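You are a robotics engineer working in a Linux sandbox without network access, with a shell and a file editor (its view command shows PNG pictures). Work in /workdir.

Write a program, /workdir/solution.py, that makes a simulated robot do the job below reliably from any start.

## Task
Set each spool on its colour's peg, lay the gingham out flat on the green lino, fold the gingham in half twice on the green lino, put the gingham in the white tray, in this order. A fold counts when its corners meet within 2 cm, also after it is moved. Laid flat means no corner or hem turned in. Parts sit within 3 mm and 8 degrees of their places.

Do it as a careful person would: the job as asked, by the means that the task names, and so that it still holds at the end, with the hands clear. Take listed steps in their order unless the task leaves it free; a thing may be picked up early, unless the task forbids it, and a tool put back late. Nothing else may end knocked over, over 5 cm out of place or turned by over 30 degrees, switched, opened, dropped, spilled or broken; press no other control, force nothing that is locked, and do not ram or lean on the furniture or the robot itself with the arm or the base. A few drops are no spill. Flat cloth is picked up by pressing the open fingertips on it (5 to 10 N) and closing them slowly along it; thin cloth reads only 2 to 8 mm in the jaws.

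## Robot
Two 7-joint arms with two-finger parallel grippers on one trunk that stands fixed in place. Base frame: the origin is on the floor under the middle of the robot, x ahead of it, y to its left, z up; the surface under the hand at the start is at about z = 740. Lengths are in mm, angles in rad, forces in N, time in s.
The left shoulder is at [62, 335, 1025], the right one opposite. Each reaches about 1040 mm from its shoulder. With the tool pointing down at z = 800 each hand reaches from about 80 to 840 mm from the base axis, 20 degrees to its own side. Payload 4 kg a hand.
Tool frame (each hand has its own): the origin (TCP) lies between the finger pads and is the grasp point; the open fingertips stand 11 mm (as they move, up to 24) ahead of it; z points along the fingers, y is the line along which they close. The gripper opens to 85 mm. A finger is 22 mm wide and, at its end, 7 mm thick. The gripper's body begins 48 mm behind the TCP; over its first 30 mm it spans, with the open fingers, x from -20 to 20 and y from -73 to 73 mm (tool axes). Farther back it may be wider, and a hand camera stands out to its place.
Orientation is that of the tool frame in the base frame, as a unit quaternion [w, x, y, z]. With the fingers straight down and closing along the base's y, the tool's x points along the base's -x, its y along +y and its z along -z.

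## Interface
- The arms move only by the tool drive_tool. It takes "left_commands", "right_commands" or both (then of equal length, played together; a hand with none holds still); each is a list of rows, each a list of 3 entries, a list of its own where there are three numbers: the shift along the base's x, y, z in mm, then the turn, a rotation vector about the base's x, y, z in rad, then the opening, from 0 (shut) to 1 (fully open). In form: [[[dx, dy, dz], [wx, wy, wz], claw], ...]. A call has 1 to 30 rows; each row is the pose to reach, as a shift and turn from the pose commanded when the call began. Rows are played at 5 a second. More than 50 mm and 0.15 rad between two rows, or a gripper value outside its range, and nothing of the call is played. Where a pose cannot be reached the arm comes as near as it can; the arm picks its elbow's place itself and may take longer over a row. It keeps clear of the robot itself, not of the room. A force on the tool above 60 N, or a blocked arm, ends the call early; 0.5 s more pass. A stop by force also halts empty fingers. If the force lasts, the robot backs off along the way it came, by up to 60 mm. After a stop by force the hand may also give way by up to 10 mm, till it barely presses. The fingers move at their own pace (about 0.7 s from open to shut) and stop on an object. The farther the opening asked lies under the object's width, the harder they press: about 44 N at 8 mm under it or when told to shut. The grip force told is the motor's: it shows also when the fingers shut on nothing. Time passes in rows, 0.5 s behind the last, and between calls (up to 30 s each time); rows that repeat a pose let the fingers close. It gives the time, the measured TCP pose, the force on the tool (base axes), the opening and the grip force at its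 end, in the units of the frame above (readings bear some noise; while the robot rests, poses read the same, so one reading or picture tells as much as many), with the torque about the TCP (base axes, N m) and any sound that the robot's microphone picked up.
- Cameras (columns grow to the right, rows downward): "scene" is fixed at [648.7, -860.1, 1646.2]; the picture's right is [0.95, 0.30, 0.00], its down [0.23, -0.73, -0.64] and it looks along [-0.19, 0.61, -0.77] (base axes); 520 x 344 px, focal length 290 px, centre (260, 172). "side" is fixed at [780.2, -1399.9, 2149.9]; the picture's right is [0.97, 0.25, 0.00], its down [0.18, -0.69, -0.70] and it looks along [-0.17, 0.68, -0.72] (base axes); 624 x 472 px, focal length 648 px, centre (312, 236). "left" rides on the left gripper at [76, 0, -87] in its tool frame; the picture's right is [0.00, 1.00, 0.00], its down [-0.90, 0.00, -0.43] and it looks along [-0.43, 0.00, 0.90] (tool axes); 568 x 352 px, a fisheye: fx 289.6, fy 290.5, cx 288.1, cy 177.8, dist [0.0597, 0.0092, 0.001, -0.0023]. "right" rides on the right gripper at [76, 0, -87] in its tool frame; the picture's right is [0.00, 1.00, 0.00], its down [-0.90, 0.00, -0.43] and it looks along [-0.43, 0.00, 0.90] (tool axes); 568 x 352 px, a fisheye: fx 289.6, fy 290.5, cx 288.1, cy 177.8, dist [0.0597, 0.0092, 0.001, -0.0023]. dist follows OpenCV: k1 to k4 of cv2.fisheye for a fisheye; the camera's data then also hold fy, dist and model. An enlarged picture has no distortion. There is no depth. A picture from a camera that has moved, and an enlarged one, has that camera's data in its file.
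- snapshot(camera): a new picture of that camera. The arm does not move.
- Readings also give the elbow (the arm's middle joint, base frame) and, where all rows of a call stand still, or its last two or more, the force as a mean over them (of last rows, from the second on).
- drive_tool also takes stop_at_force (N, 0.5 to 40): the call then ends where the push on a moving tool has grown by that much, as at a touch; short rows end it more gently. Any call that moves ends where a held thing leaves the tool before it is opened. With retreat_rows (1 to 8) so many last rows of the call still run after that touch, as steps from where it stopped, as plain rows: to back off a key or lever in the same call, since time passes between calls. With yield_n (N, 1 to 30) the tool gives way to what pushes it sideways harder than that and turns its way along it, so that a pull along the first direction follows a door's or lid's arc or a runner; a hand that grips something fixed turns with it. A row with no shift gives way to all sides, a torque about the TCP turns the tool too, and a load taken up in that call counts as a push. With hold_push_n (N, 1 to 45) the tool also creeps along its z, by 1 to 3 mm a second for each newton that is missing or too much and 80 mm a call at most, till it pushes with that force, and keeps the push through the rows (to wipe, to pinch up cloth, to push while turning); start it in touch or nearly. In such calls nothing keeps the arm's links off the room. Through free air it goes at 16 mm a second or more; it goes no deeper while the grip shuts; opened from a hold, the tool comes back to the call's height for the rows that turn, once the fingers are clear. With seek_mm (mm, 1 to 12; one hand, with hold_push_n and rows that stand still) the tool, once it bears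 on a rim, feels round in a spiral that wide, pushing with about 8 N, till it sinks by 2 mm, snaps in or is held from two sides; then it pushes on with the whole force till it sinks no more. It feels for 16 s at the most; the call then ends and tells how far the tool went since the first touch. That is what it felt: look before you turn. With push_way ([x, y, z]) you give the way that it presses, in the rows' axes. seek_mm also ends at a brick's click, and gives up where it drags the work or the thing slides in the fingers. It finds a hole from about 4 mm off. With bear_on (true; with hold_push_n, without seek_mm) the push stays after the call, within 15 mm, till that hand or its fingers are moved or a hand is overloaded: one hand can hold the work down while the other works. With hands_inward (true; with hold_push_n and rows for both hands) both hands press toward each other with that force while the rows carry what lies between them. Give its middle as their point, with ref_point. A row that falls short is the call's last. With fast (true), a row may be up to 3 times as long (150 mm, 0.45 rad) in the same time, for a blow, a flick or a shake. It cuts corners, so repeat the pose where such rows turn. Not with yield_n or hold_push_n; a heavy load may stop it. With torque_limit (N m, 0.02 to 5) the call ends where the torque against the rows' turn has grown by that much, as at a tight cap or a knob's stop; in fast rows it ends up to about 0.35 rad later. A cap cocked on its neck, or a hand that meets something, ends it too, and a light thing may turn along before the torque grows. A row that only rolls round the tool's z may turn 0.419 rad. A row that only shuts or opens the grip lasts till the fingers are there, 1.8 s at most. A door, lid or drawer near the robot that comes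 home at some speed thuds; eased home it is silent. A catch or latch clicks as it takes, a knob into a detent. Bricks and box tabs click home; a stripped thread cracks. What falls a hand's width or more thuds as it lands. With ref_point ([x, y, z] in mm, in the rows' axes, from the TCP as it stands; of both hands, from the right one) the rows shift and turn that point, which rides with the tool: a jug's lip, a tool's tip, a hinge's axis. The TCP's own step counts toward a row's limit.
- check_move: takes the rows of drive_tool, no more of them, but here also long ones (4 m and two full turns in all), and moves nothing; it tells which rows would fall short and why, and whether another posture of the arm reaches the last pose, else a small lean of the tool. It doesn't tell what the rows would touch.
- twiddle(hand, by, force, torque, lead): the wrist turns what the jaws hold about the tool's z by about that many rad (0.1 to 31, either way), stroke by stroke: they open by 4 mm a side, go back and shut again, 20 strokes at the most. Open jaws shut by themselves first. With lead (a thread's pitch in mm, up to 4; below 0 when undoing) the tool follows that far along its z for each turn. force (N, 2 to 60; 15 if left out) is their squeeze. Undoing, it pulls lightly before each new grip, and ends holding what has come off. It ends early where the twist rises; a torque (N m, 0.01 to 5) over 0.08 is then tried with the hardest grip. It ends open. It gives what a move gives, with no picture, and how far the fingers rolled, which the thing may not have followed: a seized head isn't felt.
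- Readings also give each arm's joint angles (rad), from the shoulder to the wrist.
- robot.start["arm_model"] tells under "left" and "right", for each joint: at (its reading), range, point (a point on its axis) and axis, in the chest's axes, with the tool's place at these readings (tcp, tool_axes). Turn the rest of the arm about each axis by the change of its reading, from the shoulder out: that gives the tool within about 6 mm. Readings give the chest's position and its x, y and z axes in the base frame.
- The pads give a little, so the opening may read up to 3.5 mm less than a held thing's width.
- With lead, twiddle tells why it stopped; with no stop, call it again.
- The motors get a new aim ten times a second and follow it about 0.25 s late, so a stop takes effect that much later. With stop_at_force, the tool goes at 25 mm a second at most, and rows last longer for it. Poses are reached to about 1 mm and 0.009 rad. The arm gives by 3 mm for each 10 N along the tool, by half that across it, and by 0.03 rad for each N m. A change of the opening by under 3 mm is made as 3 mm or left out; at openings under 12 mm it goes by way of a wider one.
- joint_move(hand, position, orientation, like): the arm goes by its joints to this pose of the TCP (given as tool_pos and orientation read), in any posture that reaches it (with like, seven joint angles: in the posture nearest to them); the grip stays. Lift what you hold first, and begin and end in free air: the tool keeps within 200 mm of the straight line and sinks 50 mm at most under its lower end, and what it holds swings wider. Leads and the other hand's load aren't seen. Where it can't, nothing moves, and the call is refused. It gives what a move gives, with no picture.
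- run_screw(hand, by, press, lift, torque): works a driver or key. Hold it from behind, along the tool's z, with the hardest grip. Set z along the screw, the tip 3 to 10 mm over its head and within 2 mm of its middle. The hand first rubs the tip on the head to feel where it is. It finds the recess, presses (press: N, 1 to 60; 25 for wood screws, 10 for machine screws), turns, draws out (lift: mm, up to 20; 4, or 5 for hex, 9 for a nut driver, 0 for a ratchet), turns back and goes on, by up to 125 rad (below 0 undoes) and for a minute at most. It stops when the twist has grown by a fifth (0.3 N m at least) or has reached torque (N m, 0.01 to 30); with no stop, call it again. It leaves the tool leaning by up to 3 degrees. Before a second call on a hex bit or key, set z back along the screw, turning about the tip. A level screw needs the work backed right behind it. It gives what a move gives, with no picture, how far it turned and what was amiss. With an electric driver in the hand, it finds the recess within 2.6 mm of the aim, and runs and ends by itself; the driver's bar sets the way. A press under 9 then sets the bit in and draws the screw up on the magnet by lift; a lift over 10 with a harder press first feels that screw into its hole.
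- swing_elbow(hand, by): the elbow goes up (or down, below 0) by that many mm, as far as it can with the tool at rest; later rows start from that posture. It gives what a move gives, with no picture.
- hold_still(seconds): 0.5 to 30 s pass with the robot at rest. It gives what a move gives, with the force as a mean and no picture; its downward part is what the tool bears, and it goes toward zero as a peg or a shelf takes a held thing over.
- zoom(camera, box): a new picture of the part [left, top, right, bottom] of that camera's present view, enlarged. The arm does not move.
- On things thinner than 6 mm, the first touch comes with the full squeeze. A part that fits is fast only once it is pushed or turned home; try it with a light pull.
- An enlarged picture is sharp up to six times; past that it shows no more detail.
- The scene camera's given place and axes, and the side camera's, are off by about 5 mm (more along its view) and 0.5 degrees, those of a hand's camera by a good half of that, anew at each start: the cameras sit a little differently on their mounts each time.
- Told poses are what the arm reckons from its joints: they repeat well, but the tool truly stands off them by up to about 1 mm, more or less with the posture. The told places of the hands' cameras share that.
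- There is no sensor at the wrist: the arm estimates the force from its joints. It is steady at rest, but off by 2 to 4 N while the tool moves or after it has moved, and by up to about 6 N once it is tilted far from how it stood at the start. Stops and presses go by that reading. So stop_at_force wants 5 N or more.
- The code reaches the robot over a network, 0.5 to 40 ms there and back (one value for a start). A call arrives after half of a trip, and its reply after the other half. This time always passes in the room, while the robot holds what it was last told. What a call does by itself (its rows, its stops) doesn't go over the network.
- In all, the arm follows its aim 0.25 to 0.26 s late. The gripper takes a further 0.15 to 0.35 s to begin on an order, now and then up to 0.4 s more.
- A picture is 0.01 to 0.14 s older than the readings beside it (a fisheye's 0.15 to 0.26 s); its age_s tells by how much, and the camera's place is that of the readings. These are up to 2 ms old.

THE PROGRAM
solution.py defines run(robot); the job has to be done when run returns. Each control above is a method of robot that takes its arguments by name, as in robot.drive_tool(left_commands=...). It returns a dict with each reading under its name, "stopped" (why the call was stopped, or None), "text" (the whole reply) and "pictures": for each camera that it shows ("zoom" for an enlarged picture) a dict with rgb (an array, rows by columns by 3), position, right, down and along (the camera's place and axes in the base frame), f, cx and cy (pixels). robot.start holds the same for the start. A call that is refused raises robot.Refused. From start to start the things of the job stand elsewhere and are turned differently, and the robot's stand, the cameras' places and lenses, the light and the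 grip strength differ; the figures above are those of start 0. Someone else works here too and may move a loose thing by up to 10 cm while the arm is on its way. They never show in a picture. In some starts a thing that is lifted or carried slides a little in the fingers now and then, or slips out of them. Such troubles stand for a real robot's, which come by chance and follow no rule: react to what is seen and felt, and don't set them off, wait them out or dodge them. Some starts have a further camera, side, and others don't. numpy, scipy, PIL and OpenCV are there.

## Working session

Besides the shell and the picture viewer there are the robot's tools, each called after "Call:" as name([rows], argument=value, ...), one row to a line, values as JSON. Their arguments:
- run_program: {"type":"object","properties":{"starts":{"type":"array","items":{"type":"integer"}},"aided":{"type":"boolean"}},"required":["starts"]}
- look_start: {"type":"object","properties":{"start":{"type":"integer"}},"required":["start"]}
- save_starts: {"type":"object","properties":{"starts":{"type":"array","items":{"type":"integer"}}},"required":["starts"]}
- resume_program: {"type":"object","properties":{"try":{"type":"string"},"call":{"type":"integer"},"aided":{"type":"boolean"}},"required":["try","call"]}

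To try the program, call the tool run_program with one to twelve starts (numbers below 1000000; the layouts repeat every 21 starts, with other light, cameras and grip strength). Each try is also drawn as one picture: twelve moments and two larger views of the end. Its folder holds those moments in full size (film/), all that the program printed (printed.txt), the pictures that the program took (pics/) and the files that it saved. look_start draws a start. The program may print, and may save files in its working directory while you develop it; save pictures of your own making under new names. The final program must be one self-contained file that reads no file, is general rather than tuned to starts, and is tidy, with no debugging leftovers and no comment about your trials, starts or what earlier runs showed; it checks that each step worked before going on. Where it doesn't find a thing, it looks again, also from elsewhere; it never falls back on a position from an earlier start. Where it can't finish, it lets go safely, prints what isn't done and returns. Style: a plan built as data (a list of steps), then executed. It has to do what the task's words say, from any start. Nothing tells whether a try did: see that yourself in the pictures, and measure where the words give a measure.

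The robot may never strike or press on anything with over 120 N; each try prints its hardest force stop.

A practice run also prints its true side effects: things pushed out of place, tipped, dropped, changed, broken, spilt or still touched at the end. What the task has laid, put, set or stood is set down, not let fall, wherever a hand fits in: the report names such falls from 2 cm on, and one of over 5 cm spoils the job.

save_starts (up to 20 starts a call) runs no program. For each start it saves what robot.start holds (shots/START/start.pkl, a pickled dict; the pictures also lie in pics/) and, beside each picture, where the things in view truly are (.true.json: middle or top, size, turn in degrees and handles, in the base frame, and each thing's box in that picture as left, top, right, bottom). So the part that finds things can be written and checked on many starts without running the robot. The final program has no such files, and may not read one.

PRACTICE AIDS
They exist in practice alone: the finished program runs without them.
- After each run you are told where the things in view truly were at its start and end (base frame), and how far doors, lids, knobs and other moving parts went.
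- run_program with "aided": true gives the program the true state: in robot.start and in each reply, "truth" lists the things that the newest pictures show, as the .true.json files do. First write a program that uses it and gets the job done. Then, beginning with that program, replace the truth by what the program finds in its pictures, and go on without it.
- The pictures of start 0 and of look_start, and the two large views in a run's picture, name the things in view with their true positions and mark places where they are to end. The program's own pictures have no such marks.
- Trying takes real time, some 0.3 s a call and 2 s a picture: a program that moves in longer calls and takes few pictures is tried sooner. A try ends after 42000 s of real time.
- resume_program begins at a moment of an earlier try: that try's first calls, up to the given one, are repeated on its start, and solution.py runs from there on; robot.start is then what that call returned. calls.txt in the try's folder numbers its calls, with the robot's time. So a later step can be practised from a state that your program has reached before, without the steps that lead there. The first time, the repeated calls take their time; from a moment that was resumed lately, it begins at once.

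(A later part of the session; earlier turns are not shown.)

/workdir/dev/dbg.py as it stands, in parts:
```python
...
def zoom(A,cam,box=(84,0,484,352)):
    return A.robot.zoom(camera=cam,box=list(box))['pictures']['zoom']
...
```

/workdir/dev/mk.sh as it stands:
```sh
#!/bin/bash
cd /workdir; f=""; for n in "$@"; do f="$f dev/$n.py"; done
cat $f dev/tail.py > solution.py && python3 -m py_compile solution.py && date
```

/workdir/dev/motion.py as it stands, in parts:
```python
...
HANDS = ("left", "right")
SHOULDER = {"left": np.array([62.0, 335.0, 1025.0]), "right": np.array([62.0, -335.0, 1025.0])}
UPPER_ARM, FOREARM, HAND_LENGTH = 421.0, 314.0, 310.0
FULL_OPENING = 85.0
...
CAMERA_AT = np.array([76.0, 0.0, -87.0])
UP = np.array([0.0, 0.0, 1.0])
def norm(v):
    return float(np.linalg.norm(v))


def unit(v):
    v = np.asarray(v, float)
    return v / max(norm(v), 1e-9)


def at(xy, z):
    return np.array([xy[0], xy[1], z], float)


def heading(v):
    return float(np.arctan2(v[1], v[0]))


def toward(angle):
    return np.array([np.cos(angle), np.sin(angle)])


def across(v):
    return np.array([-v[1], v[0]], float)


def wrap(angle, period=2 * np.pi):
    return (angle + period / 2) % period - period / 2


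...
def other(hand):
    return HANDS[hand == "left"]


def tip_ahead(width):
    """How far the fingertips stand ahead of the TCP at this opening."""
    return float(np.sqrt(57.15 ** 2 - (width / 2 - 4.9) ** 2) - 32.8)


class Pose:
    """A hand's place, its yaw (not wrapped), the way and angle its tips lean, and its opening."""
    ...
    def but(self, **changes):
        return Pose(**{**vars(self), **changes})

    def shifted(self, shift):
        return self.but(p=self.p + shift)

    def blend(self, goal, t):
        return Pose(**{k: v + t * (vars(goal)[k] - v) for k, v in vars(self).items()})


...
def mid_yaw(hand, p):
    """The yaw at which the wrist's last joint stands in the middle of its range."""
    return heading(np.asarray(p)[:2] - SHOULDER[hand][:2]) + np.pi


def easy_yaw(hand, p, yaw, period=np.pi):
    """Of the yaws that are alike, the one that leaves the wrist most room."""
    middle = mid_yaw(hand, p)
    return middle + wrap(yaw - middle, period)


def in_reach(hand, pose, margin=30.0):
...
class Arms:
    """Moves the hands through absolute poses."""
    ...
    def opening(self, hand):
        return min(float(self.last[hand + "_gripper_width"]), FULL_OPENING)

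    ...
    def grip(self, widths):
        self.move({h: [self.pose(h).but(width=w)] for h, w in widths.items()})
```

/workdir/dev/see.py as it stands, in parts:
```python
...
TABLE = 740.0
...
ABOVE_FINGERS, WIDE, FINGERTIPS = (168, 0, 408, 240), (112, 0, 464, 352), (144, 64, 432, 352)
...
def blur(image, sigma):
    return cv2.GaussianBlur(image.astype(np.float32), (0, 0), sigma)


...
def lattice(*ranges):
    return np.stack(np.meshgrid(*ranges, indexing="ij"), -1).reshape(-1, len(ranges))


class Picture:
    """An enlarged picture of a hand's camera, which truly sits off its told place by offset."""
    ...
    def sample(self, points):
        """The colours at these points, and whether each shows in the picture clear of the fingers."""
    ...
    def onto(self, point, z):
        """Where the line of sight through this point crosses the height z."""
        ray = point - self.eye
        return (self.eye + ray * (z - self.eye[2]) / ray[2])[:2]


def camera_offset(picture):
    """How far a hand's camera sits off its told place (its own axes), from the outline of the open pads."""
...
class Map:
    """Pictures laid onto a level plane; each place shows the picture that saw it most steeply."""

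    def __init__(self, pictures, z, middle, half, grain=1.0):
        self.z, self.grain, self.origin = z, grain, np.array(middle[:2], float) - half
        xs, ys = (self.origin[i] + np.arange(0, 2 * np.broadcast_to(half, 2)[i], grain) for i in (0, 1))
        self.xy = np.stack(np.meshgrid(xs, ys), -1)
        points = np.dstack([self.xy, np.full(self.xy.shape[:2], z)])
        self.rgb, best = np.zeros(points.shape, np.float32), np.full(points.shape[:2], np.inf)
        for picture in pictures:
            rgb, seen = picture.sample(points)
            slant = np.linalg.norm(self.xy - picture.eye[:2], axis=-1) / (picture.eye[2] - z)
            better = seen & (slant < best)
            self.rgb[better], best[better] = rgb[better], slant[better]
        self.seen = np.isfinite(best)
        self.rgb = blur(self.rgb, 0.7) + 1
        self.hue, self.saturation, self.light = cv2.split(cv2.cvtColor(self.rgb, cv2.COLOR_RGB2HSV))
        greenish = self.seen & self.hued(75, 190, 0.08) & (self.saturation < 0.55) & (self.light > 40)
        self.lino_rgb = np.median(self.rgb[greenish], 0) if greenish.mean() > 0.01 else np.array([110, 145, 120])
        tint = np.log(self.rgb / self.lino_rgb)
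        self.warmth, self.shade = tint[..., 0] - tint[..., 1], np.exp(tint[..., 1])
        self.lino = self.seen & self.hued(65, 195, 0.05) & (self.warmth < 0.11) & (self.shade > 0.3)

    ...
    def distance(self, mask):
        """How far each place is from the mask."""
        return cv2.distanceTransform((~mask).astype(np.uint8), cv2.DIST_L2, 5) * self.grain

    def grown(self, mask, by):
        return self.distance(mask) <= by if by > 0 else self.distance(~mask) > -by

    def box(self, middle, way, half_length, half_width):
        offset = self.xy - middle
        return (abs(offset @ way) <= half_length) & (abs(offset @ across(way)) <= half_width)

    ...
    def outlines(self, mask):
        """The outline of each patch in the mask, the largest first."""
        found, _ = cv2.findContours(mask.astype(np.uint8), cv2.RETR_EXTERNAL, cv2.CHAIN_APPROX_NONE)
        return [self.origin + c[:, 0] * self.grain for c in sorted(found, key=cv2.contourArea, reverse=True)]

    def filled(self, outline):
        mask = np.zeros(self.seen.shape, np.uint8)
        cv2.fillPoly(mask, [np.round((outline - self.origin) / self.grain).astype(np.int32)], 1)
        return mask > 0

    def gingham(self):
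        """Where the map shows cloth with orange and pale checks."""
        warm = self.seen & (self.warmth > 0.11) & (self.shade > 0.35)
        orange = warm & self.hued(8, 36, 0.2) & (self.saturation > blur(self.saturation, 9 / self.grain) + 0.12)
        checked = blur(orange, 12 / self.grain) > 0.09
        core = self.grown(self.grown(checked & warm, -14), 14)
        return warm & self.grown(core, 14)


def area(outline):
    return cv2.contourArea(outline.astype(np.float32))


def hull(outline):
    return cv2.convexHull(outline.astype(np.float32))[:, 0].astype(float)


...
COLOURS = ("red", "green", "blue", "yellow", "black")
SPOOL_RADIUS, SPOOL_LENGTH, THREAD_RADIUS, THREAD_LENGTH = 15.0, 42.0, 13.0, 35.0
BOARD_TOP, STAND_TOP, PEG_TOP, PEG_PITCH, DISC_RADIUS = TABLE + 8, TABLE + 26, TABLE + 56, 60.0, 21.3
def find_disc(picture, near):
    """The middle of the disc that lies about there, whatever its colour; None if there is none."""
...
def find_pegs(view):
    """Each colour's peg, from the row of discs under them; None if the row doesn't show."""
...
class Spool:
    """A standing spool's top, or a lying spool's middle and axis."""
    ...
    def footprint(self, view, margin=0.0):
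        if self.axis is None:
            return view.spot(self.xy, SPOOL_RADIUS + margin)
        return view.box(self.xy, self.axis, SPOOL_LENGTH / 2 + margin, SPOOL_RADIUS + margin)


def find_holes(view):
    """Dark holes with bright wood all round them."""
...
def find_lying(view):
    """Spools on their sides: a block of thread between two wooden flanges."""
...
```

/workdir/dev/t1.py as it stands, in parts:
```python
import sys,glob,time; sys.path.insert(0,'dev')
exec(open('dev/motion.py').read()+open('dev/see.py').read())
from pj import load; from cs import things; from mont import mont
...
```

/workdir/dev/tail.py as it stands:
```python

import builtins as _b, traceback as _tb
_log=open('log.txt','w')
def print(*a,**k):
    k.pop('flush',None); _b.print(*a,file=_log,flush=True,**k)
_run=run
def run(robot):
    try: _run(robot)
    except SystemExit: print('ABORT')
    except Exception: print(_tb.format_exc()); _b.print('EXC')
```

View /workdir/view/m.png

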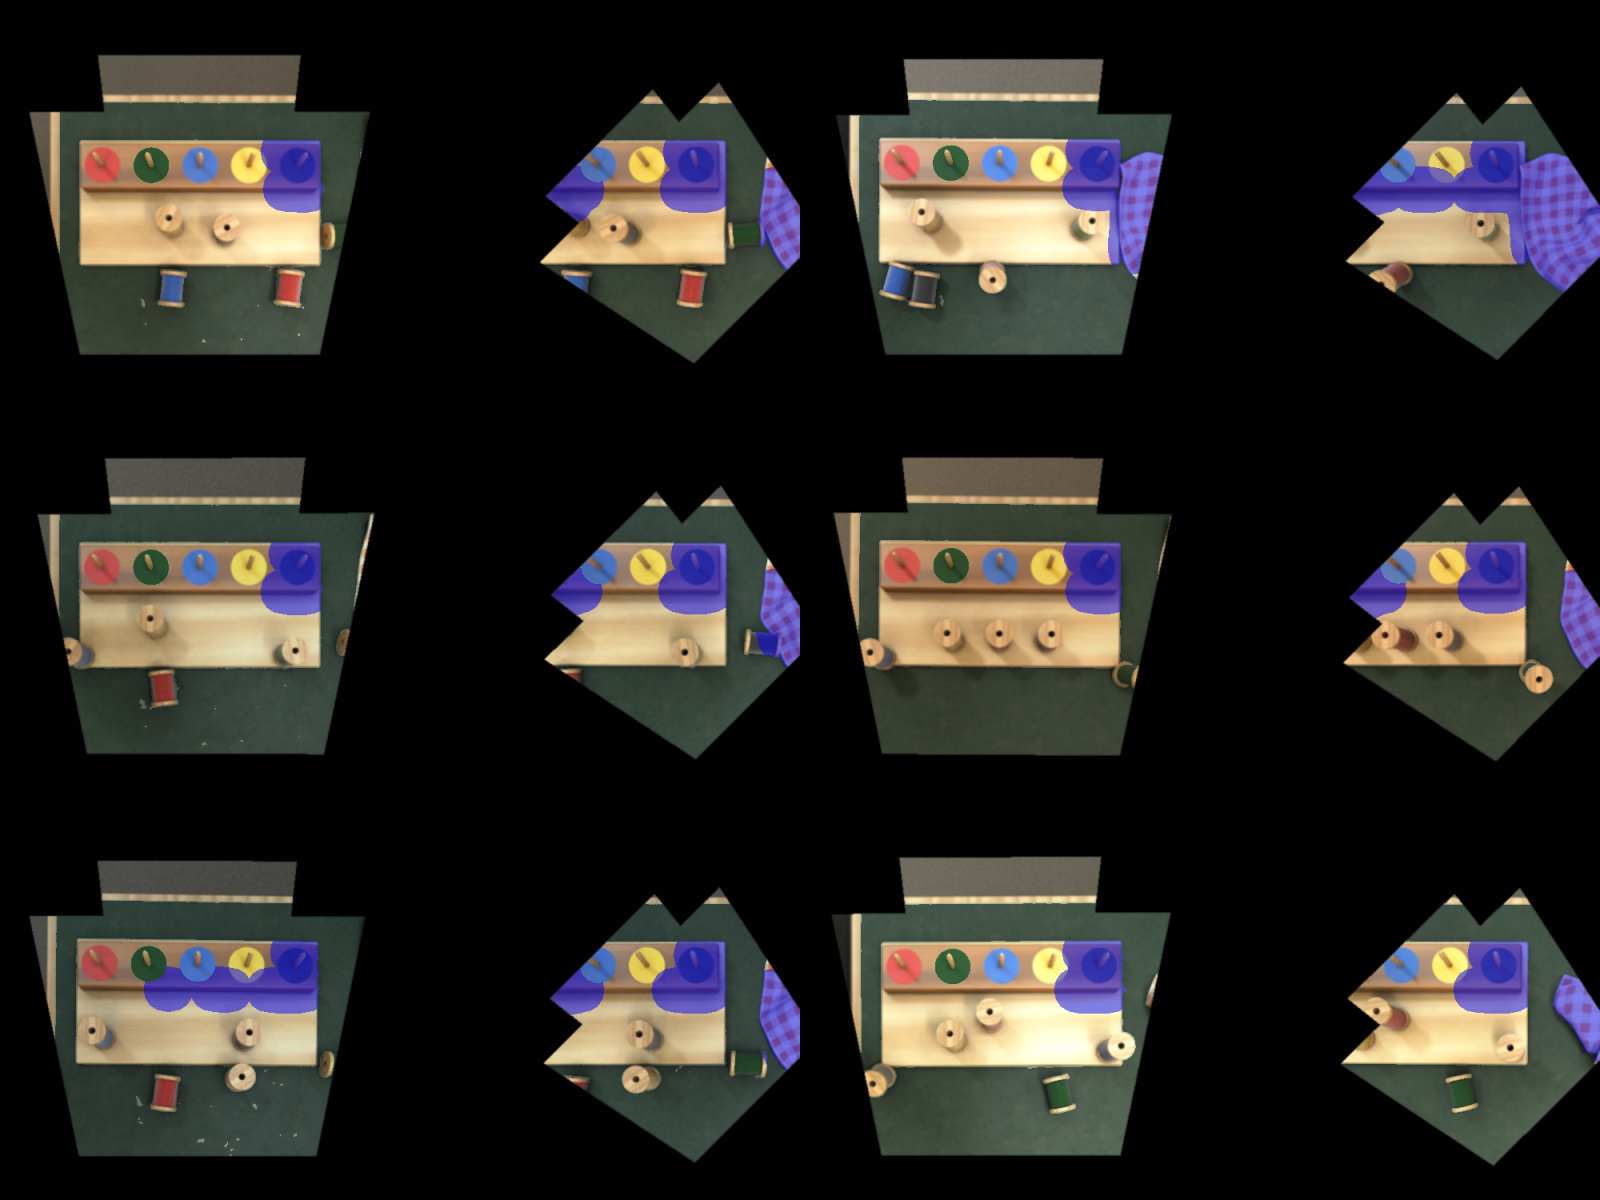

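```bash
cd /workdir; python3 - <<'EOF'
s=open('dev/see.py').read()
s=s.replace('''    """Pictures laid onto a level plane; each place shows the picture that saw it most steeply."""''','''    """Pictures laid onto a level plane; each place shows the picture that was taken nearest to it."""''')
s=s.replace('''            slant = np.linalg.norm(self.xy - picture.eye[:2], axis=-1) / (picture.eye[2] - z)
            better = seen & (slant < best)
            self.rgb[better], best[better] = rgb[better], slant[better]
''','''            far = np.linalg.norm(points - picture.eye, axis=-1)
            better = seen & (far < best)
            self.rgb[better], best[better] = rgb[better], far[better]
''')
s=s.replace('''        return cv2.distanceTransform((~mask).astype(np.uint8), cv2.DIST_L2, 5) * self.grain''','''        return np.minimum(cv2.distanceTransform((~mask).astype(np.uint8), cv2.DIST_L2, 5), 1e4) * self.grain''')
s=s.replace('''        checked = blur(orange, 12 / self.grain) > 0.09
''','''        pale = warm & (self.shade > 0.9) & (self.saturation < blur(self.saturation, 9 / self.grain) - 0.08)
        checked = np.minimum(blur(orange, 12 / self.grain), blur(pale, 12 / self.grain)) > 0.07
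''')
s+='''

def thread_colour(picture, foot):
    """The colour of the thread on a spool that stands with its foot there; None if none shows."""
    facing = heading(picture.eye - foot)
    points = [foot + at(THREAD_RADIUS * toward(facing + turn), rise)
              for turn, rise in lattice(np.linspace(-0.5, 0.5, 7), np.linspace(9, 27, 9))]
    rgb = np.median(picture.sample(np.array(points))[0], 0)
    hue, saturation, _ = cv2.cvtColor(rgb[None, None].astype(np.float32), cv2.COLOR_RGB2HSV)[0, 0]
    print("thread", rgb.round(), round(hue), round(saturation, 2))
    if saturation < 0.25:
        return "black"
    return min((abs(wrap(hue - own, 360)), name) for name, own in zip(COLOURS, (0, 125, 222, 46)))[1]
'''
open('dev/see.py','w').write(s)
s=open('dev/motion.py').read()
s+='''
    def rest(self, seconds=0.5):
        self.last = self.robot.hold_still(seconds=seconds)
'''
open('dev/motion.py','w').write(s)
EOF
cat > dev/bench.py <<'EOF'


# ---------------------------------------------------------------- the hands at the table

LOOK_LEAN = 0.245
CLEAR_Z = TABLE + 125


class Trouble(Exception):
    """A move or a grip did not go as it should."""


def hand_shape(pose):
    """Balls (x, y, z, radius) that fill the hand."""
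    half, tip = pose.width / 2, tip_ahead(pose.width)
    finger = [(x, half + 4.5, tip - back, 4.5) for x in (-7, 0, 7) for back in (4.5, 12)]
    finger += [(x, half + 8, tip - back, 8) for x in (-4, 4) for back in (22, 34)]
    finger += [(0, half + 16, -28, 16), (0, 25 + half / 2, -55, 22)]
    body = [(0, 0, -70, 25), (0, 0, -105, 45), (0, 0, -150, 48), (0, 0, -200, 48), (0, 0, -260, 50),
            (76, 0, -98, 28), (50, 0, -125, 28), (-45, 0, -135, 26)]
    balls = np.concatenate([finger, np.array(finger) * [1, -1, 1, 1], body])
    return np.column_stack([pose.p + balls[:, :3] @ pose.axes.T, balls[:, 3]])


def clearance(view, levels, pose):
    """The hand's least distance from the things in levels, which maps a height to the distance from those that high."""
    balls, least = hand_shape(pose), 1e3
    for height, distance in levels.items():
        over = np.maximum(balls[:, 2] - height, 0)
        low = over < balls[:, 3]
        if low.any():
            least = min(least, (view.at(distance, balls[low, :2]) - np.sqrt(balls[low, 3] ** 2 - over[low] ** 2)).min())
    return least


def eye_pose(hand, xy, height, yaw=None, width=FULL_OPENING):
    """The pose in which the hand's camera looks down on this place from that height over the table."""
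    yaw = mid_yaw(hand, xy) if yaw is None else easy_yaw(hand, xy, yaw)
    pose = Pose((0, 0, 0), yaw, -LOOK_LEAN * toward(yaw), width)
    pose = pose.but(p=at(xy, TABLE + height) - pose.axes @ CAMERA_AT)
    wrist = pose.p - HAND_LENGTH * pose.axes[:, 2] - SHOULDER[hand]
    return pose.shifted(unit(wrist) * (np.clip(norm(wrist), 285, 690) - norm(wrist)))


class Bench:
    """The robot's hands and cameras, and what they have seen of the table."""

    def __init__(self, robot):
        self.robot, self.arms = robot, Arms(robot)
        self.offsets = {hand: np.zeros(3) for hand in HANDS}
        self.overview, self.table = [], None

    def move(self, paths, **options):
        if not self.arms.move(paths, **options):
            raise Trouble(self.arms.last["stopped"] or "a pose is out of reach")

    def go(self, hand, *poses, **options):
        self.move({hand: poses}, **options)

    def travel(self, hand, goal, height=CLEAR_Z):
        """Goes to the goal by a way that stays over what is on the table."""
        now = self.arms.pose(hand)
        rise, fall = (pose.but(p=at(pose.p, max(pose.p[2], height))) for pose in (now, goal))
        steps = [rise] if now.p[2] < height - 5 else []
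        steps += [within_reach(hand, rise.blend(fall, t)) for t in (0.25, 0.5, 0.75)] + [fall]
        self.go(hand, *steps, *([goal] if goal.p[2] < height else []))

    def picture(self, hand, box=ABOVE_FINGERS):
        self.arms.rest()
        return Picture(self.robot.zoom(camera=hand, box=list(box))["pictures"]["zoom"], self.offsets[hand])

    def look(self, hand, xy, height, yaw=None, box=ABOVE_FINGERS):
        self.travel(hand, eye_pose(hand, xy, height, yaw))
        return self.picture(hand, box)

    def park(self, hand):
        """Takes the hand out of the other one's way."""
        side = np.sign(SHOULDER[hand][1])
        place = np.array([400.0, side * 520, TABLE + 330])
        self.travel(hand, Pose(place, mid_yaw(hand, place)))

    def survey(self):
        """Looks the table over, finds the lino and measures where the hands' cameras sit."""
        self.move({hand: [self.arms.pose(hand).but(p=at(self.arms.pose(hand).p, TABLE + 370))] for hand in HANDS})
        shots = []
        for places in (((530, 330), (530, -230)), ((530, 50), (530, -510))):
            self.move({hand: [eye_pose(hand, xy, 500, np.pi / 2 + np.pi * (hand == "right"))]
                       for hand, xy in zip(HANDS, places)})
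            shots += [(hand, self.picture(hand, WIDE)) for hand in HANDS]
        self.map_table([picture for _, picture in shots])
        middle = self.free_place(self.table.xy.mean((0, 1)), 0.2)
        for hand in HANDS:
            self.park(other(hand))
            aim = middle + [60, 0]
            self.travel(hand, Pose(at(aim, TABLE + 130), easy_yaw(hand, aim, np.pi, 2 * np.pi)))
            self.offsets[hand] = camera_offset(self.picture(hand, FINGERTIPS))
        for hand, picture in shots:
            picture.eye = picture.eye + self.offsets[hand] @ picture.axes
        self.map_table(self.overview)
        self.park("right")

    def map_table(self, pictures):
        self.overview, self.table = pictures, Map(pictures, TABLE, (540, -85), np.array([400, 640]), 2.0)
        view = self.table
        patches = view.outlines(view.grown(view.grown(view.lino, -8), 8))
        if not patches or area(patches[0]) < 300 ** 2:
            raise Trouble("the green lino is not in sight")
        self.lino = view.filled(hull(patches[0]))

    def free_place(self, near, pull, allowed=True):
        """The place on the lino that is farthest from all things, drawn toward near."""
        view = self.table
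        room = view.distance(~view.grown(view.grown(view.lino, 4), -4) | ~self.lino)
        merit = np.where(allowed, room - pull * np.linalg.norm(view.xy - near, axis=-1), -1e4)
        return view.xy[np.unravel_index(merit.argmax(), merit.shape)]


def within_reach(hand, pose):
    """The pose, raised if that takes the wrist far enough from the shoulder."""
    wrist = pose.p - HAND_LENGTH * pose.axes[:, 2] - SHOULDER[hand]
    return pose.shifted(UP * max(np.sqrt(max(275 ** 2 - wrist[:2] @ wrist[:2], 0)) - wrist[2], 0) * (norm(wrist) < 275))
EOF
cat > dev/spools.py <<'EOF'


# ---------------------------------------------------------------- the spools

TURNING_LEAN = 0.52


class Grasp:
    """A pose that takes a spool, the spool's middle then, and what can be done with that hold."""

    def __init__(self, hand, middle, yaw, lean, ahead, width, use, liking=0.0):
        self.lean, self.width, self.use, self.liking = lean, width, use, liking
        pose = Pose(middle, easy_yaw(hand, middle, yaw, 2 * np.pi), lean * toward(yaw), width)
        self.pose = pose.shifted(-pose.axes @ ahead)
        self.in_hand = np.array(ahead, float)

    def holding(self, middle, yaw, lean=None):
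        """The pose that brings the held spool's middle there."""
        pose = Pose(middle, yaw, (self.lean if lean is None else lean) * toward(yaw), 0)
        return pose.shifted(-pose.axes @ self.in_hand)


class Spools:
    """Sets the spools on their pegs with the hand that is nearer to the stand."""

    def __init__(self, bench):
        self.bench, self.arms, self.done = bench, bench.arms, set()
        self.hand, self.pegs = "left", None

    def find_stand(self):
        bench = self.bench
        rough = find_pegs(Map(bench.overview, STAND_TOP, (540, -85), np.array([400, 640]), 2.0))
        places = [(x, y) for y in (300, 100, -100) for x in (440, 640)]
        for xy in ([np.mean(list(rough.values()), 0)] if rough else []) + places:
            picture = bench.look(self.hand, xy, 380, np.pi / 2, WIDE)
            view = Map([picture] + bench.overview, STAND_TOP, xy, 300, 1.5)
            self.pegs = find_pegs(view)
            if self.pegs:
                row = np.array(sorted(self.pegs.values(), key=lambda p: p[0]))
                self.stand, self.way = row.mean(0), unit(row[-1] - row[0])
                side = min((1, -1), key=lambda s: view.at(view.lino, row + s * 75 * across(self.way)).mean())
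                self.board = self.stand + side * 40 * across(self.way)
                return
        raise Trouble("the pegs are not in sight")

    def off_board(self, xy):
        """The shortest way from the board to this place."""
        axes = np.array([self.way, across(self.way)])
        local = axes @ (xy - self.board)
        return (local - np.clip(local, [-155, -80], [155, 80])) @ axes

    def spools_in(self, picture, xy, half):
        tops, sides = (Map([picture], TABLE + z, xy, half) for z in (48, 19))
        lying = find_lying(sides)
        standing = [Spool(p) for p in find_holes(tops)
                    if all(norm(picture.onto(at(p, tops.z), sides.z) - s.xy) > 25 for s in lying)]
        table, stand = self.bench.table, sides.box(self.stand, self.way, 152, 34)
        return [s for s in standing + lying
                if sides.at(stand, s.xy) < 0.5 and table.at(table.grown(self.bench.lino, 20), s.xy) > 0.5]

    def search(self):
        """Yields the loose spools, near the board first and then all over the lino."""
        front = unit(self.board - self.stand)
        places = [self.board + x * self.way + 45 * front for x in (-110, 110)]
        table = self.bench.table
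        wider = [p for p in self.board + lattice(np.arange(-400, 601, 200), np.arange(-600, 201, 200))
                 if table.at(table.grown(self.bench.lino, 40), p) > 0.5 and norm(p - SHOULDER[self.hand][:2]) < 780]
        for xy in places + sorted(wider, key=lambda p: norm(p - self.board)):
            found = self.spools_in(self.bench.look(self.hand, xy, 380), xy, 220)
            yield from sorted(found, key=lambda s: (s.axis is not None, norm(s.xy - xy)))

    def look_closely(self, xy):
        """The spool that is now nearest to this place, seen from straight above, and the room around it."""
        for _ in range(3):
            picture = self.bench.look(self.hand, xy, 270)
            found = self.spools_in(picture, xy, 130)
            if not found:
                break
            spool = min(found, key=lambda s: norm(s.xy - xy))
            if norm(spool.xy - xy) > 25:
                xy = spool.xy
                continue
            view = Map([picture] + self.bench.overview, TABLE + 15, xy, 200)
            board = view.box(self.board, self.way, 155, 80)
            things = view.grown(view.grown(~view.lino & ~view.grown(board, 8), -2), 2) & ~spool.footprint(view, 6)
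            things &= view.grown(self.bench.table.at(self.bench.lino, view.xy) > 0.5, -12)
            others = [s.footprint(view) for s in found if s is not spool]
            row = view.box(self.stand, self.way, 135, 15)
            levels = {BOARD_TOP + 1: board, STAND_TOP + 1: view.box(self.stand, self.way, 148, 28),
                      BOARD_TOP + SPOOL_LENGTH + 2: np.any(others + [things], 0), STAND_TOP + SPOOL_LENGTH + 2: row}
            return spool, view, {height: view.distance(mask) for height, mask in levels.items()}
        raise Trouble("a spool is no longer where it was seen")

    def grasps(self, spool):
        """The ways to take this spool."""
        off = self.off_board(spool.xy)
        floor = BOARD_TOP if norm(off) < 7 else TABLE
        if spool.axis is None:
            may_lean = 7 <= norm(off) < 40
            middle = at(spool.xy - may_lean * 5 * unit(off), floor + SPOOL_LENGTH / 2)
            for yaw, lean in lattice(np.arange(24) * np.pi / 12, (0.25, 0.42)):
                ahead = np.array([6 * np.sin(lean), 0, 8 + 6 * np.cos(lean)])
                liking = -8 * lean - may_lean * 12 * abs(unit(off) @ across(toward(yaw)))
                yield Grasp(self.hand, middle, yaw, lean, ahead, 44 + 4 * may_lean, "move" if may_lean else "peg", liking)
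            return
        middle = at(spool.xy, floor + SPOOL_RADIUS)
        for yaw in heading(spool.axis) + np.array([0, np.pi]):
            yield Grasp(self.hand, middle, yaw, TURNING_LEAN, (0, 0, 15.5), 42, "stand", 6)
            for lean in (0, 0.25, -0.25):
                yield Grasp(self.hand, middle, yaw, lean, (0, 0, 13), 42, "move", -4 * abs(lean))
                yield Grasp(self.hand, middle, yaw + np.pi / 2, lean, (0, 0, 24), 54, "move", -2 - 4 * abs(lean))

    def choose(self, spool, view, levels):
        """The best grasp and the room it has."""
        options = []
        for grasp in self.grasps(spool):
            twist = abs(grasp.pose.yaw - mid_yaw(self.hand, spool.xy))
            if twist < 2.5 and in_reach(self.hand, grasp.pose):
                room = clearance(view, levels, grasp.pose)
                options.append((2 * min(room, 7) + 0.05 * min(room, 30) + grasp.liking - 0.5 * twist, room, grasp))
        if not options:
            raise Trouble("a spool is out of reach")
        return max(options, key=lambda option: option[0])[:0:-1]

    def take(self, grasp):
        bench, hand = self.bench, self.hand
        back = -grasp.pose.axes[:, 2] if grasp.use == "stand" else UP
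        bench.travel(hand, grasp.pose.shifted(42 * back))
        if not self.arms.go(hand, grasp.pose, stop_at_force=9) and norm(self.arms.pose(hand).p - grasp.pose.p) > 4:
            raise Trouble("the fingers met something")
        self.arms.grip({hand: 0})
        if not grasp.width - 23 < self.arms.opening(hand) < grasp.width - 5:
            self.arms.grip({hand: grasp.width})
            raise Trouble("the fingers missed the spool")

    def carry(self, grasp, goal):
        self.bench.travel(self.hand, goal, STAND_TOP + SPOOL_LENGTH + 48)
        if self.arms.opening(self.hand) < 20:
            raise Trouble("the spool slipped out")

    def let_go(self, grasp, back=UP):
        self.arms.grip({self.hand: grasp.width + 4})
        self.bench.go(self.hand, self.arms.pose(self.hand).shifted(50 * back), step=25)

    def set_aside(self, grasp, spool):
        """Sets the held spool down on free lino, upright if the hold allows it, and tells where."""
        bench, hand, table = self.bench, self.hand, self.bench.table
        reach = np.linalg.norm(table.xy - SHOULDER[hand][:2], axis=-1)
        place = bench.free_place(self.board, 0.3, (reach > 540) & (reach < 610))
        view = Map(bench.overview, TABLE, place, 10)
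        upright = spool.axis is None or grasp.use == "stand"
        middle = at(place, TABLE + (SPOOL_LENGTH / 2 if upright else SPOOL_RADIUS))
        yaw = mid_yaw(hand, place)
        if grasp.use == "stand":
            pose = grasp.holding(middle, yaw, TURNING_LEAN - np.pi / 2)
            self.carry(grasp, grasp.holding(middle + 90 * UP, yaw, 0))
            bench.go(hand, pose.shifted(70 * UP), pose.shifted(10 * UP))
        else:
            pose = grasp.holding(middle, yaw + (np.pi / 2 if spool.axis is not None and grasp.width < 50 else 0))
            self.carry(grasp, pose.shifted(14 * UP))
        self.arms.go(hand, pose.shifted(-8 * UP), stop_at_force=6)
        self.let_go(grasp, unit(UP - pose.axes[:, 2]))
        return place

    def set_on_peg(self, grasp):
        """Names the held spool's colour and sets it on that peg; False if it has to be taken anew."""
        bench, hand = self.bench, self.hand
        now = self.arms.pose(hand)
        bench.go(hand, within_reach(hand, now.but(p=at(now.p, CLEAR_Z))))
        picture = bench.picture(hand, FINGERTIPS)
        now = self.arms.pose(hand)
        middle = now.p + now.axes @ grasp.in_hand
        holes = find_holes(Map([picture], middle[2] + SPOOL_LENGTH / 2, middle, 25, 0.5))
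        colour = thread_colour(picture, middle - UP * SPOOL_LENGTH / 2)
        print("in hand", colour, [now.axes[:2, :2].T @ (h - middle[:2]) for h in holes], self.arms.opening(hand))
        if colour in self.done:
            return False
        yaw = easy_yaw(hand, self.pegs[colour], heading(self.way))
        self.carry(grasp, within_reach(hand, grasp.holding(at(self.pegs[colour], PEG_TOP + 52), yaw)))
        peg = find_disc(bench.picture(hand, FINGERTIPS), self.pegs[colour])
        print("peg", colour, peg, self.pegs[colour])
        if peg is None:
            return False
        seated = grasp.holding(at(peg, STAND_TOP + SPOOL_LENGTH / 2), yaw)
        bench.go(hand, seated.shifted(UP * (PEG_TOP - STAND_TOP + 5)), step=20)
        self.arms.go(hand, *[self.arms.pose(hand)] * 3, hold_push_n=10, seek_mm=6, push_way=[0, 0, -1])
        gap = self.arms.pose(hand).p - seated.p
        print("seated", gap, self.arms.last["text"][:300])
        if gap[2] > 8:
            return False
        self.let_go(grasp)
        if thread_colour(bench.picture(hand, FINGERTIPS), at(peg, STAND_TOP)) == colour:
            self.done.add(colour)
        return True

    def handle(self, xy, fussy):
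        """Works on the spool at this place till it is on its peg; False if it has too little room as yet."""
        for _ in range(5):
            spool, view, levels = self.look_closely(xy)
            grasp, room = self.choose(spool, view, levels)
            note(self, spool, grasp, room)
            if room < 2 and fussy:
                return False
            self.take(grasp)
            if grasp.use == "peg" and self.set_on_peg(grasp):
                return True
            xy = self.set_aside(grasp, spool)
        raise Trouble("a spool would not go on its peg")

    def recover(self):
        """Sets down what the hand may still hold and lifts it clear."""
        hand = self.hand
        if self.arms.asked[hand] == 0 and self.arms.opening(hand) > 20:
            self.arms.go(hand, self.arms.pose(hand).shifted(-150 * UP), stop_at_force=6)
            self.arms.grip({hand: self.arms.opening(hand) + 16})
        self.arms.go(hand, within_reach(hand, self.arms.pose(hand).shifted(70 * UP)))

    def set_all(self):
        self.find_stand()
        for _ in range(len(COLOURS) + 7):
            try:
                put_off = []
                for spool in itertools.islice(self.search(), len(COLOURS) - len(self.done)):
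                    if self.handle(spool.xy, True):
                        break
                    put_off.append(spool)
                else:
                    if not put_off:
                        raise Trouble("no loose spool is in sight")
                    self.handle(put_off[0].xy, False)
            except Trouble as trouble:
                print(f"spools: {trouble}; looking again")
                self.recover()
            if len(self.done) == len(COLOURS):
                return
        raise Trouble("not on their pegs: " + ", ".join(c for c in COLOURS if c not in self.done))
EOF
cat > dev/log.py <<'EOF'

import time, pickle
np.set_printoptions(precision=1,suppress=True,linewidth=170)
TRUTH={}
class Spy:
    def __init__(self,robot): self.r=robot; self.start=robot.start; self.Refused=robot.Refused; self.n=0; self.keep(robot.start)
    def keep(self,r):
        for t in r.get('truth') or []: TRUTH[t['name']]=t
        if 'clock' in r: TRUTH['clock']=r['clock']
        return r
    def __getattr__(self,k):
        f=getattr(self.r,k)
        def g(**kw):
            self.n+=1; TRUTH['call']=self.n; return self.keep(f(**kw))
        return g
def stamp(): return f"[{TRUTH.get('call',0)} t{TRUTH.get('clock',0):.0f}]"
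def note(S,spool,grasp,room):
    T=[(norm(np.array(t['centre'][:2])-spool.xy),n,t) for n,t in TRUTH.items() if 'spool' in n]
    tr=''
    if T: _,n,t=min(T); tr=f"{n[:5]} T{t['tilt']} z{t['centre'][2]} err{spool.xy-t['centre'][:2]}"
    print(stamp(),'spool',spool.xy,None if spool.axis is None else round(np.degrees(heading(spool.axis))),tr,grasp.use,'yaw',round(grasp.pose.yaw,2),'lean',grasp.lean,'w',grasp.width,'room',round(room,1))
_move=Arms.move
def _m(self,paths,**kw):
    ok=_move(self,paths,**kw)
    if not ok and not ('stop_at_force' in kw and self.last['stopped'] and 'as much as' in self.last['stopped']):
        print(stamp(),'  NOT OK',{h:(np.round(p[-1].p),round(p[-1].yaw,2),np.round(p[-1].lean,2),np.round(self.pose(h).p),round(self.pose(h).yaw,2),self.last[h+'_joint angles']) for h,p in paths.items()},str(self.last['stopped'])[:160],[l[:200] for l in self.last['text'].split('\n') if not l.startswith(('left_','right_','chest','clock')) and 'joints allow' not in l][:2])
    return ok
Arms.move=_m
EOF
cat > dev/e12.py <<'EOF'
def run(robot):
    t=time.time(); B=Bench(Spy(robot)); B.survey(); print(stamp(),B.offsets)
    cv2.imwrite('table.png',B.table.rgb[::-1,:,::-1])
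    S=Spools(B); S.set_all(); print(stamp(),'DONE',time.time()-t,TRUTH['thread stand']['centre'])
    B.park('left')
EOF
dev/mk.sh motion see bench spools log e12
```

```text
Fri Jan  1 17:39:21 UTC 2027
```

Call:
run_program(starts=[0,16,19], aided=true)

```text
start 0: the program ran to its end; ended at 1093 s after 754 calls; force stops 1, the hardest at 86 N; side effects: none; picture: runs/017_start0/film.png
truly, at the start (base frame, mm): red linen spool middle [565.0, 176.0, 769.0], turned 163.0 degrees; green linen spool middle [574.0, 238.0, 769.0], turned -177.0 degrees; blue linen spool middle [334.0, 231.0, 769.0], turned -153.0 degrees; yellow linen spool middle [383.0, 207.0, 769.0], turned -90.0 degrees; black linen spool middle [503.0, 207.0, 769.0], turned -90.0 degrees; gingham middle [723.0, 247.0, 761.0], its own corners [[741.0, 226.0, 743.0], [740.0, 115.0, 752.0], [776.0, 162.0, 754.0], [647.0, 346.0, 741.0]], 26% lying open; green lino top [540.0, -85.0, 740.0], turned -90.0 degrees; fabric tray top [432.0, -390.0, 744.0], turned -80.0 degrees; thread stand middle [443.0, 295.0, 772.0], turned -90.0 degrees; thread board middle [443.0, 255.0, 744.0], turned -90.0 degrees
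truly, at the end (base frame, mm): 
[ WARN:0@38.571] global loadsave.cpp:1063 imwrite_ Unsupported depth image for selected encoder is fallbacked to CV_8U.
EXC

start 16: the program ran to its end; ended at 642 s after 396 calls; force stops 0; side effects: none; picture: runs/017_start16/film.png
truly, at the start (base frame, mm): red linen spool middle [385.0, 207.0, 765.0], turned -50.0 degrees; green linen spool middle [500.0, 269.0, 769.0], turned 87.0 degrees; blue linen spool middle [264.0, 201.0, 754.0], turned 164.0 degrees; yellow linen spool middle [304.0, 278.0, 769.0], turned 82.0 degrees; black linen spool middle [298.0, 190.0, 754.0], turned 172.0 degrees; gingham middle [663.0, 256.0, 761.0], its own corners [[684.0, 236.0, 743.0], [683.0, 131.0, 752.0], [720.0, 173.0, 741.0], [558.0, 339.0, 741.0]], 25% lying open; green lino top [490.0, -35.0, 740.0], turned -90.0 degrees; fabric tray top [423.0, -409.0, 744.0], turned -91.0 degrees; thread stand middle [393.0, 345.0, 772.0], turned -90.0 degrees; thread board middle [393.0, 305.0, 744.0], turned -90.0 degrees
truly, at the end (base frame, mm): red linen spool middle [268.0, 361.0, 787.0], turned 22.0 degrees; green linen spool middle [327.0, 360.0, 787.0], turned 112.0 degrees; blue linen spool middle [481.0, -40.0, 761.0], turned -64.0 degrees; yellow linen spool middle [447.0, 355.0, 787.0], turned 171.0 degrees; black linen spool middle [507.0, 353.0, 787.0], turned -112.0 degrees; gingham middle [663.0, 256.0, 761.0], its own corners [[684.0, 236.0, 743.0], [683.0, 131.0, 752.0], [721.0, 173.0, 741.0], [558.0, 338.0, 741.0]], 26% lying open; green lino top [490.0, -35.0, 740.0], turned -90.0 degrees; fabric tray top [423.0, -409.0, 744.0], turned -91.0 degrees; thread stand middle [387.0, 357.0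, 772.0], turned -92.0 degrees; thread board middle [393.0, 306.0, 744.0], turned -90.0 degrees; white tray middle [423.0, -409.0, 755.0], turned -91.0 degrees; wing nut middle [527.0, -570.0, 751.0], turned -10.0 degrees; black collar middle [495.0, -615.0, 746.0], turned -90.0 degrees; red journal middle [565.0, -695.0, 801.0], turned -180.0 degrees; black collar middle [560.0, -615.0, 746.0], turned -90.0 degrees; wing nut middle [592.0, -570.0, 751.0], turned 7.0 degrees
[ WARN:0@38.294] global loadsave.cpp:1063 imwrite_ Unsupported depth image for selected encoder is fallbacked to CV_8U.
EXC

start 19: the program ran to its end; ended at 446 s after 304 calls; force stops 0; side effects: none; picture: runs/017_start19/film.png
truly, at the start (base frame, mm): red linen spool middle [392.0, 276.0, 769.0], turned -134.0 degrees; green linen spool middle [541.0, 287.0, 769.0], turned 42.0 degrees; blue linen spool middle [246.0, 334.0, 769.0], turned -114.0 degrees; yellow linen spool middle [333.0, 307.0, 769.0], turned -90.0 degrees; black linen spool middle [472.0, 300.0, 769.0], turned 100.0 degrees; gingham middle [674.0, 359.0, 760.0], its own corners [[694.0, 324.0, 741.0], [689.0, 229.0, 757.0], [726.0, 262.0, 765.0], [578.0, 420.0, 741.0]], 23% lying open; green lino top [490.0, 15.0, 740.0], turned -90.0 degrees; fabric tray top [369.0, -353.0, 744.0], turned -94.0 degrees; thread stand middle [393.0, 395.0, 772.0], turned -90.0 degrees; thread board middle [393.0, 355.0, 744.0], turned -90.0 degrees; white tray middle [369.0, -353.0, 755.0], turned -94.0 degrees
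truly, at the end (base frame, mm): red linen spool middle [502.0, 21.0, 761.0], turned -140.0 degrees; green linen spool middle [505.0, 19.0, 803.0], turned -13.0 degrees; blue linen spool middle [378.0, 400.0, 787.0], turned -174.0 degrees; yellow linen spool middle [438.0, 397.0, 787.0], turned -68.0 degrees; black linen spool middle [499.0, 393.0, 787.0], turned 113.0 degrees; gingham middle [674.0, 358.0, 758.0], its own corners [[694.0, 324.0, 741.0], [688.0, 229.0, 756.0], [725.0, 260.0, 764.0], [579.0, 423.0, 741.0]], 24% lying open; green lino top [490.0, 15.0, 740.0], turned -90.0 degrees; fabric tray top [369.0, -353.0, 744.0], turned -94.0 degrees; thread stand middle [379.0, 399.0, 772.0], turned -93.0 degrees; thread board middle [393.0, 355.0, 744.0], turned -90.0 degrees; binding leaflet middle [882.0, 250.0, 873.0], turned -90.0 degrees; red journal middle [565.0, -645.0, 801.0], turned -180.0 degrees; black collar middle [495.0, -565.0, 746.0], turned -90.0 degrees; wing nut middle [527.0, -520.0, 751.0], turned -10.0 degrees; black collar middle [560.0, -565.0, 746.0], turned -90.0 degrees; white tray middle [369.0, -353.0, 755.0], turned -94.0 degrees
[ WARN:0@38.204] global loadsave.cpp:1063 imwrite_ Unsupported depth image for selected encoder is fallbacked to CV_8U.
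EXC
```

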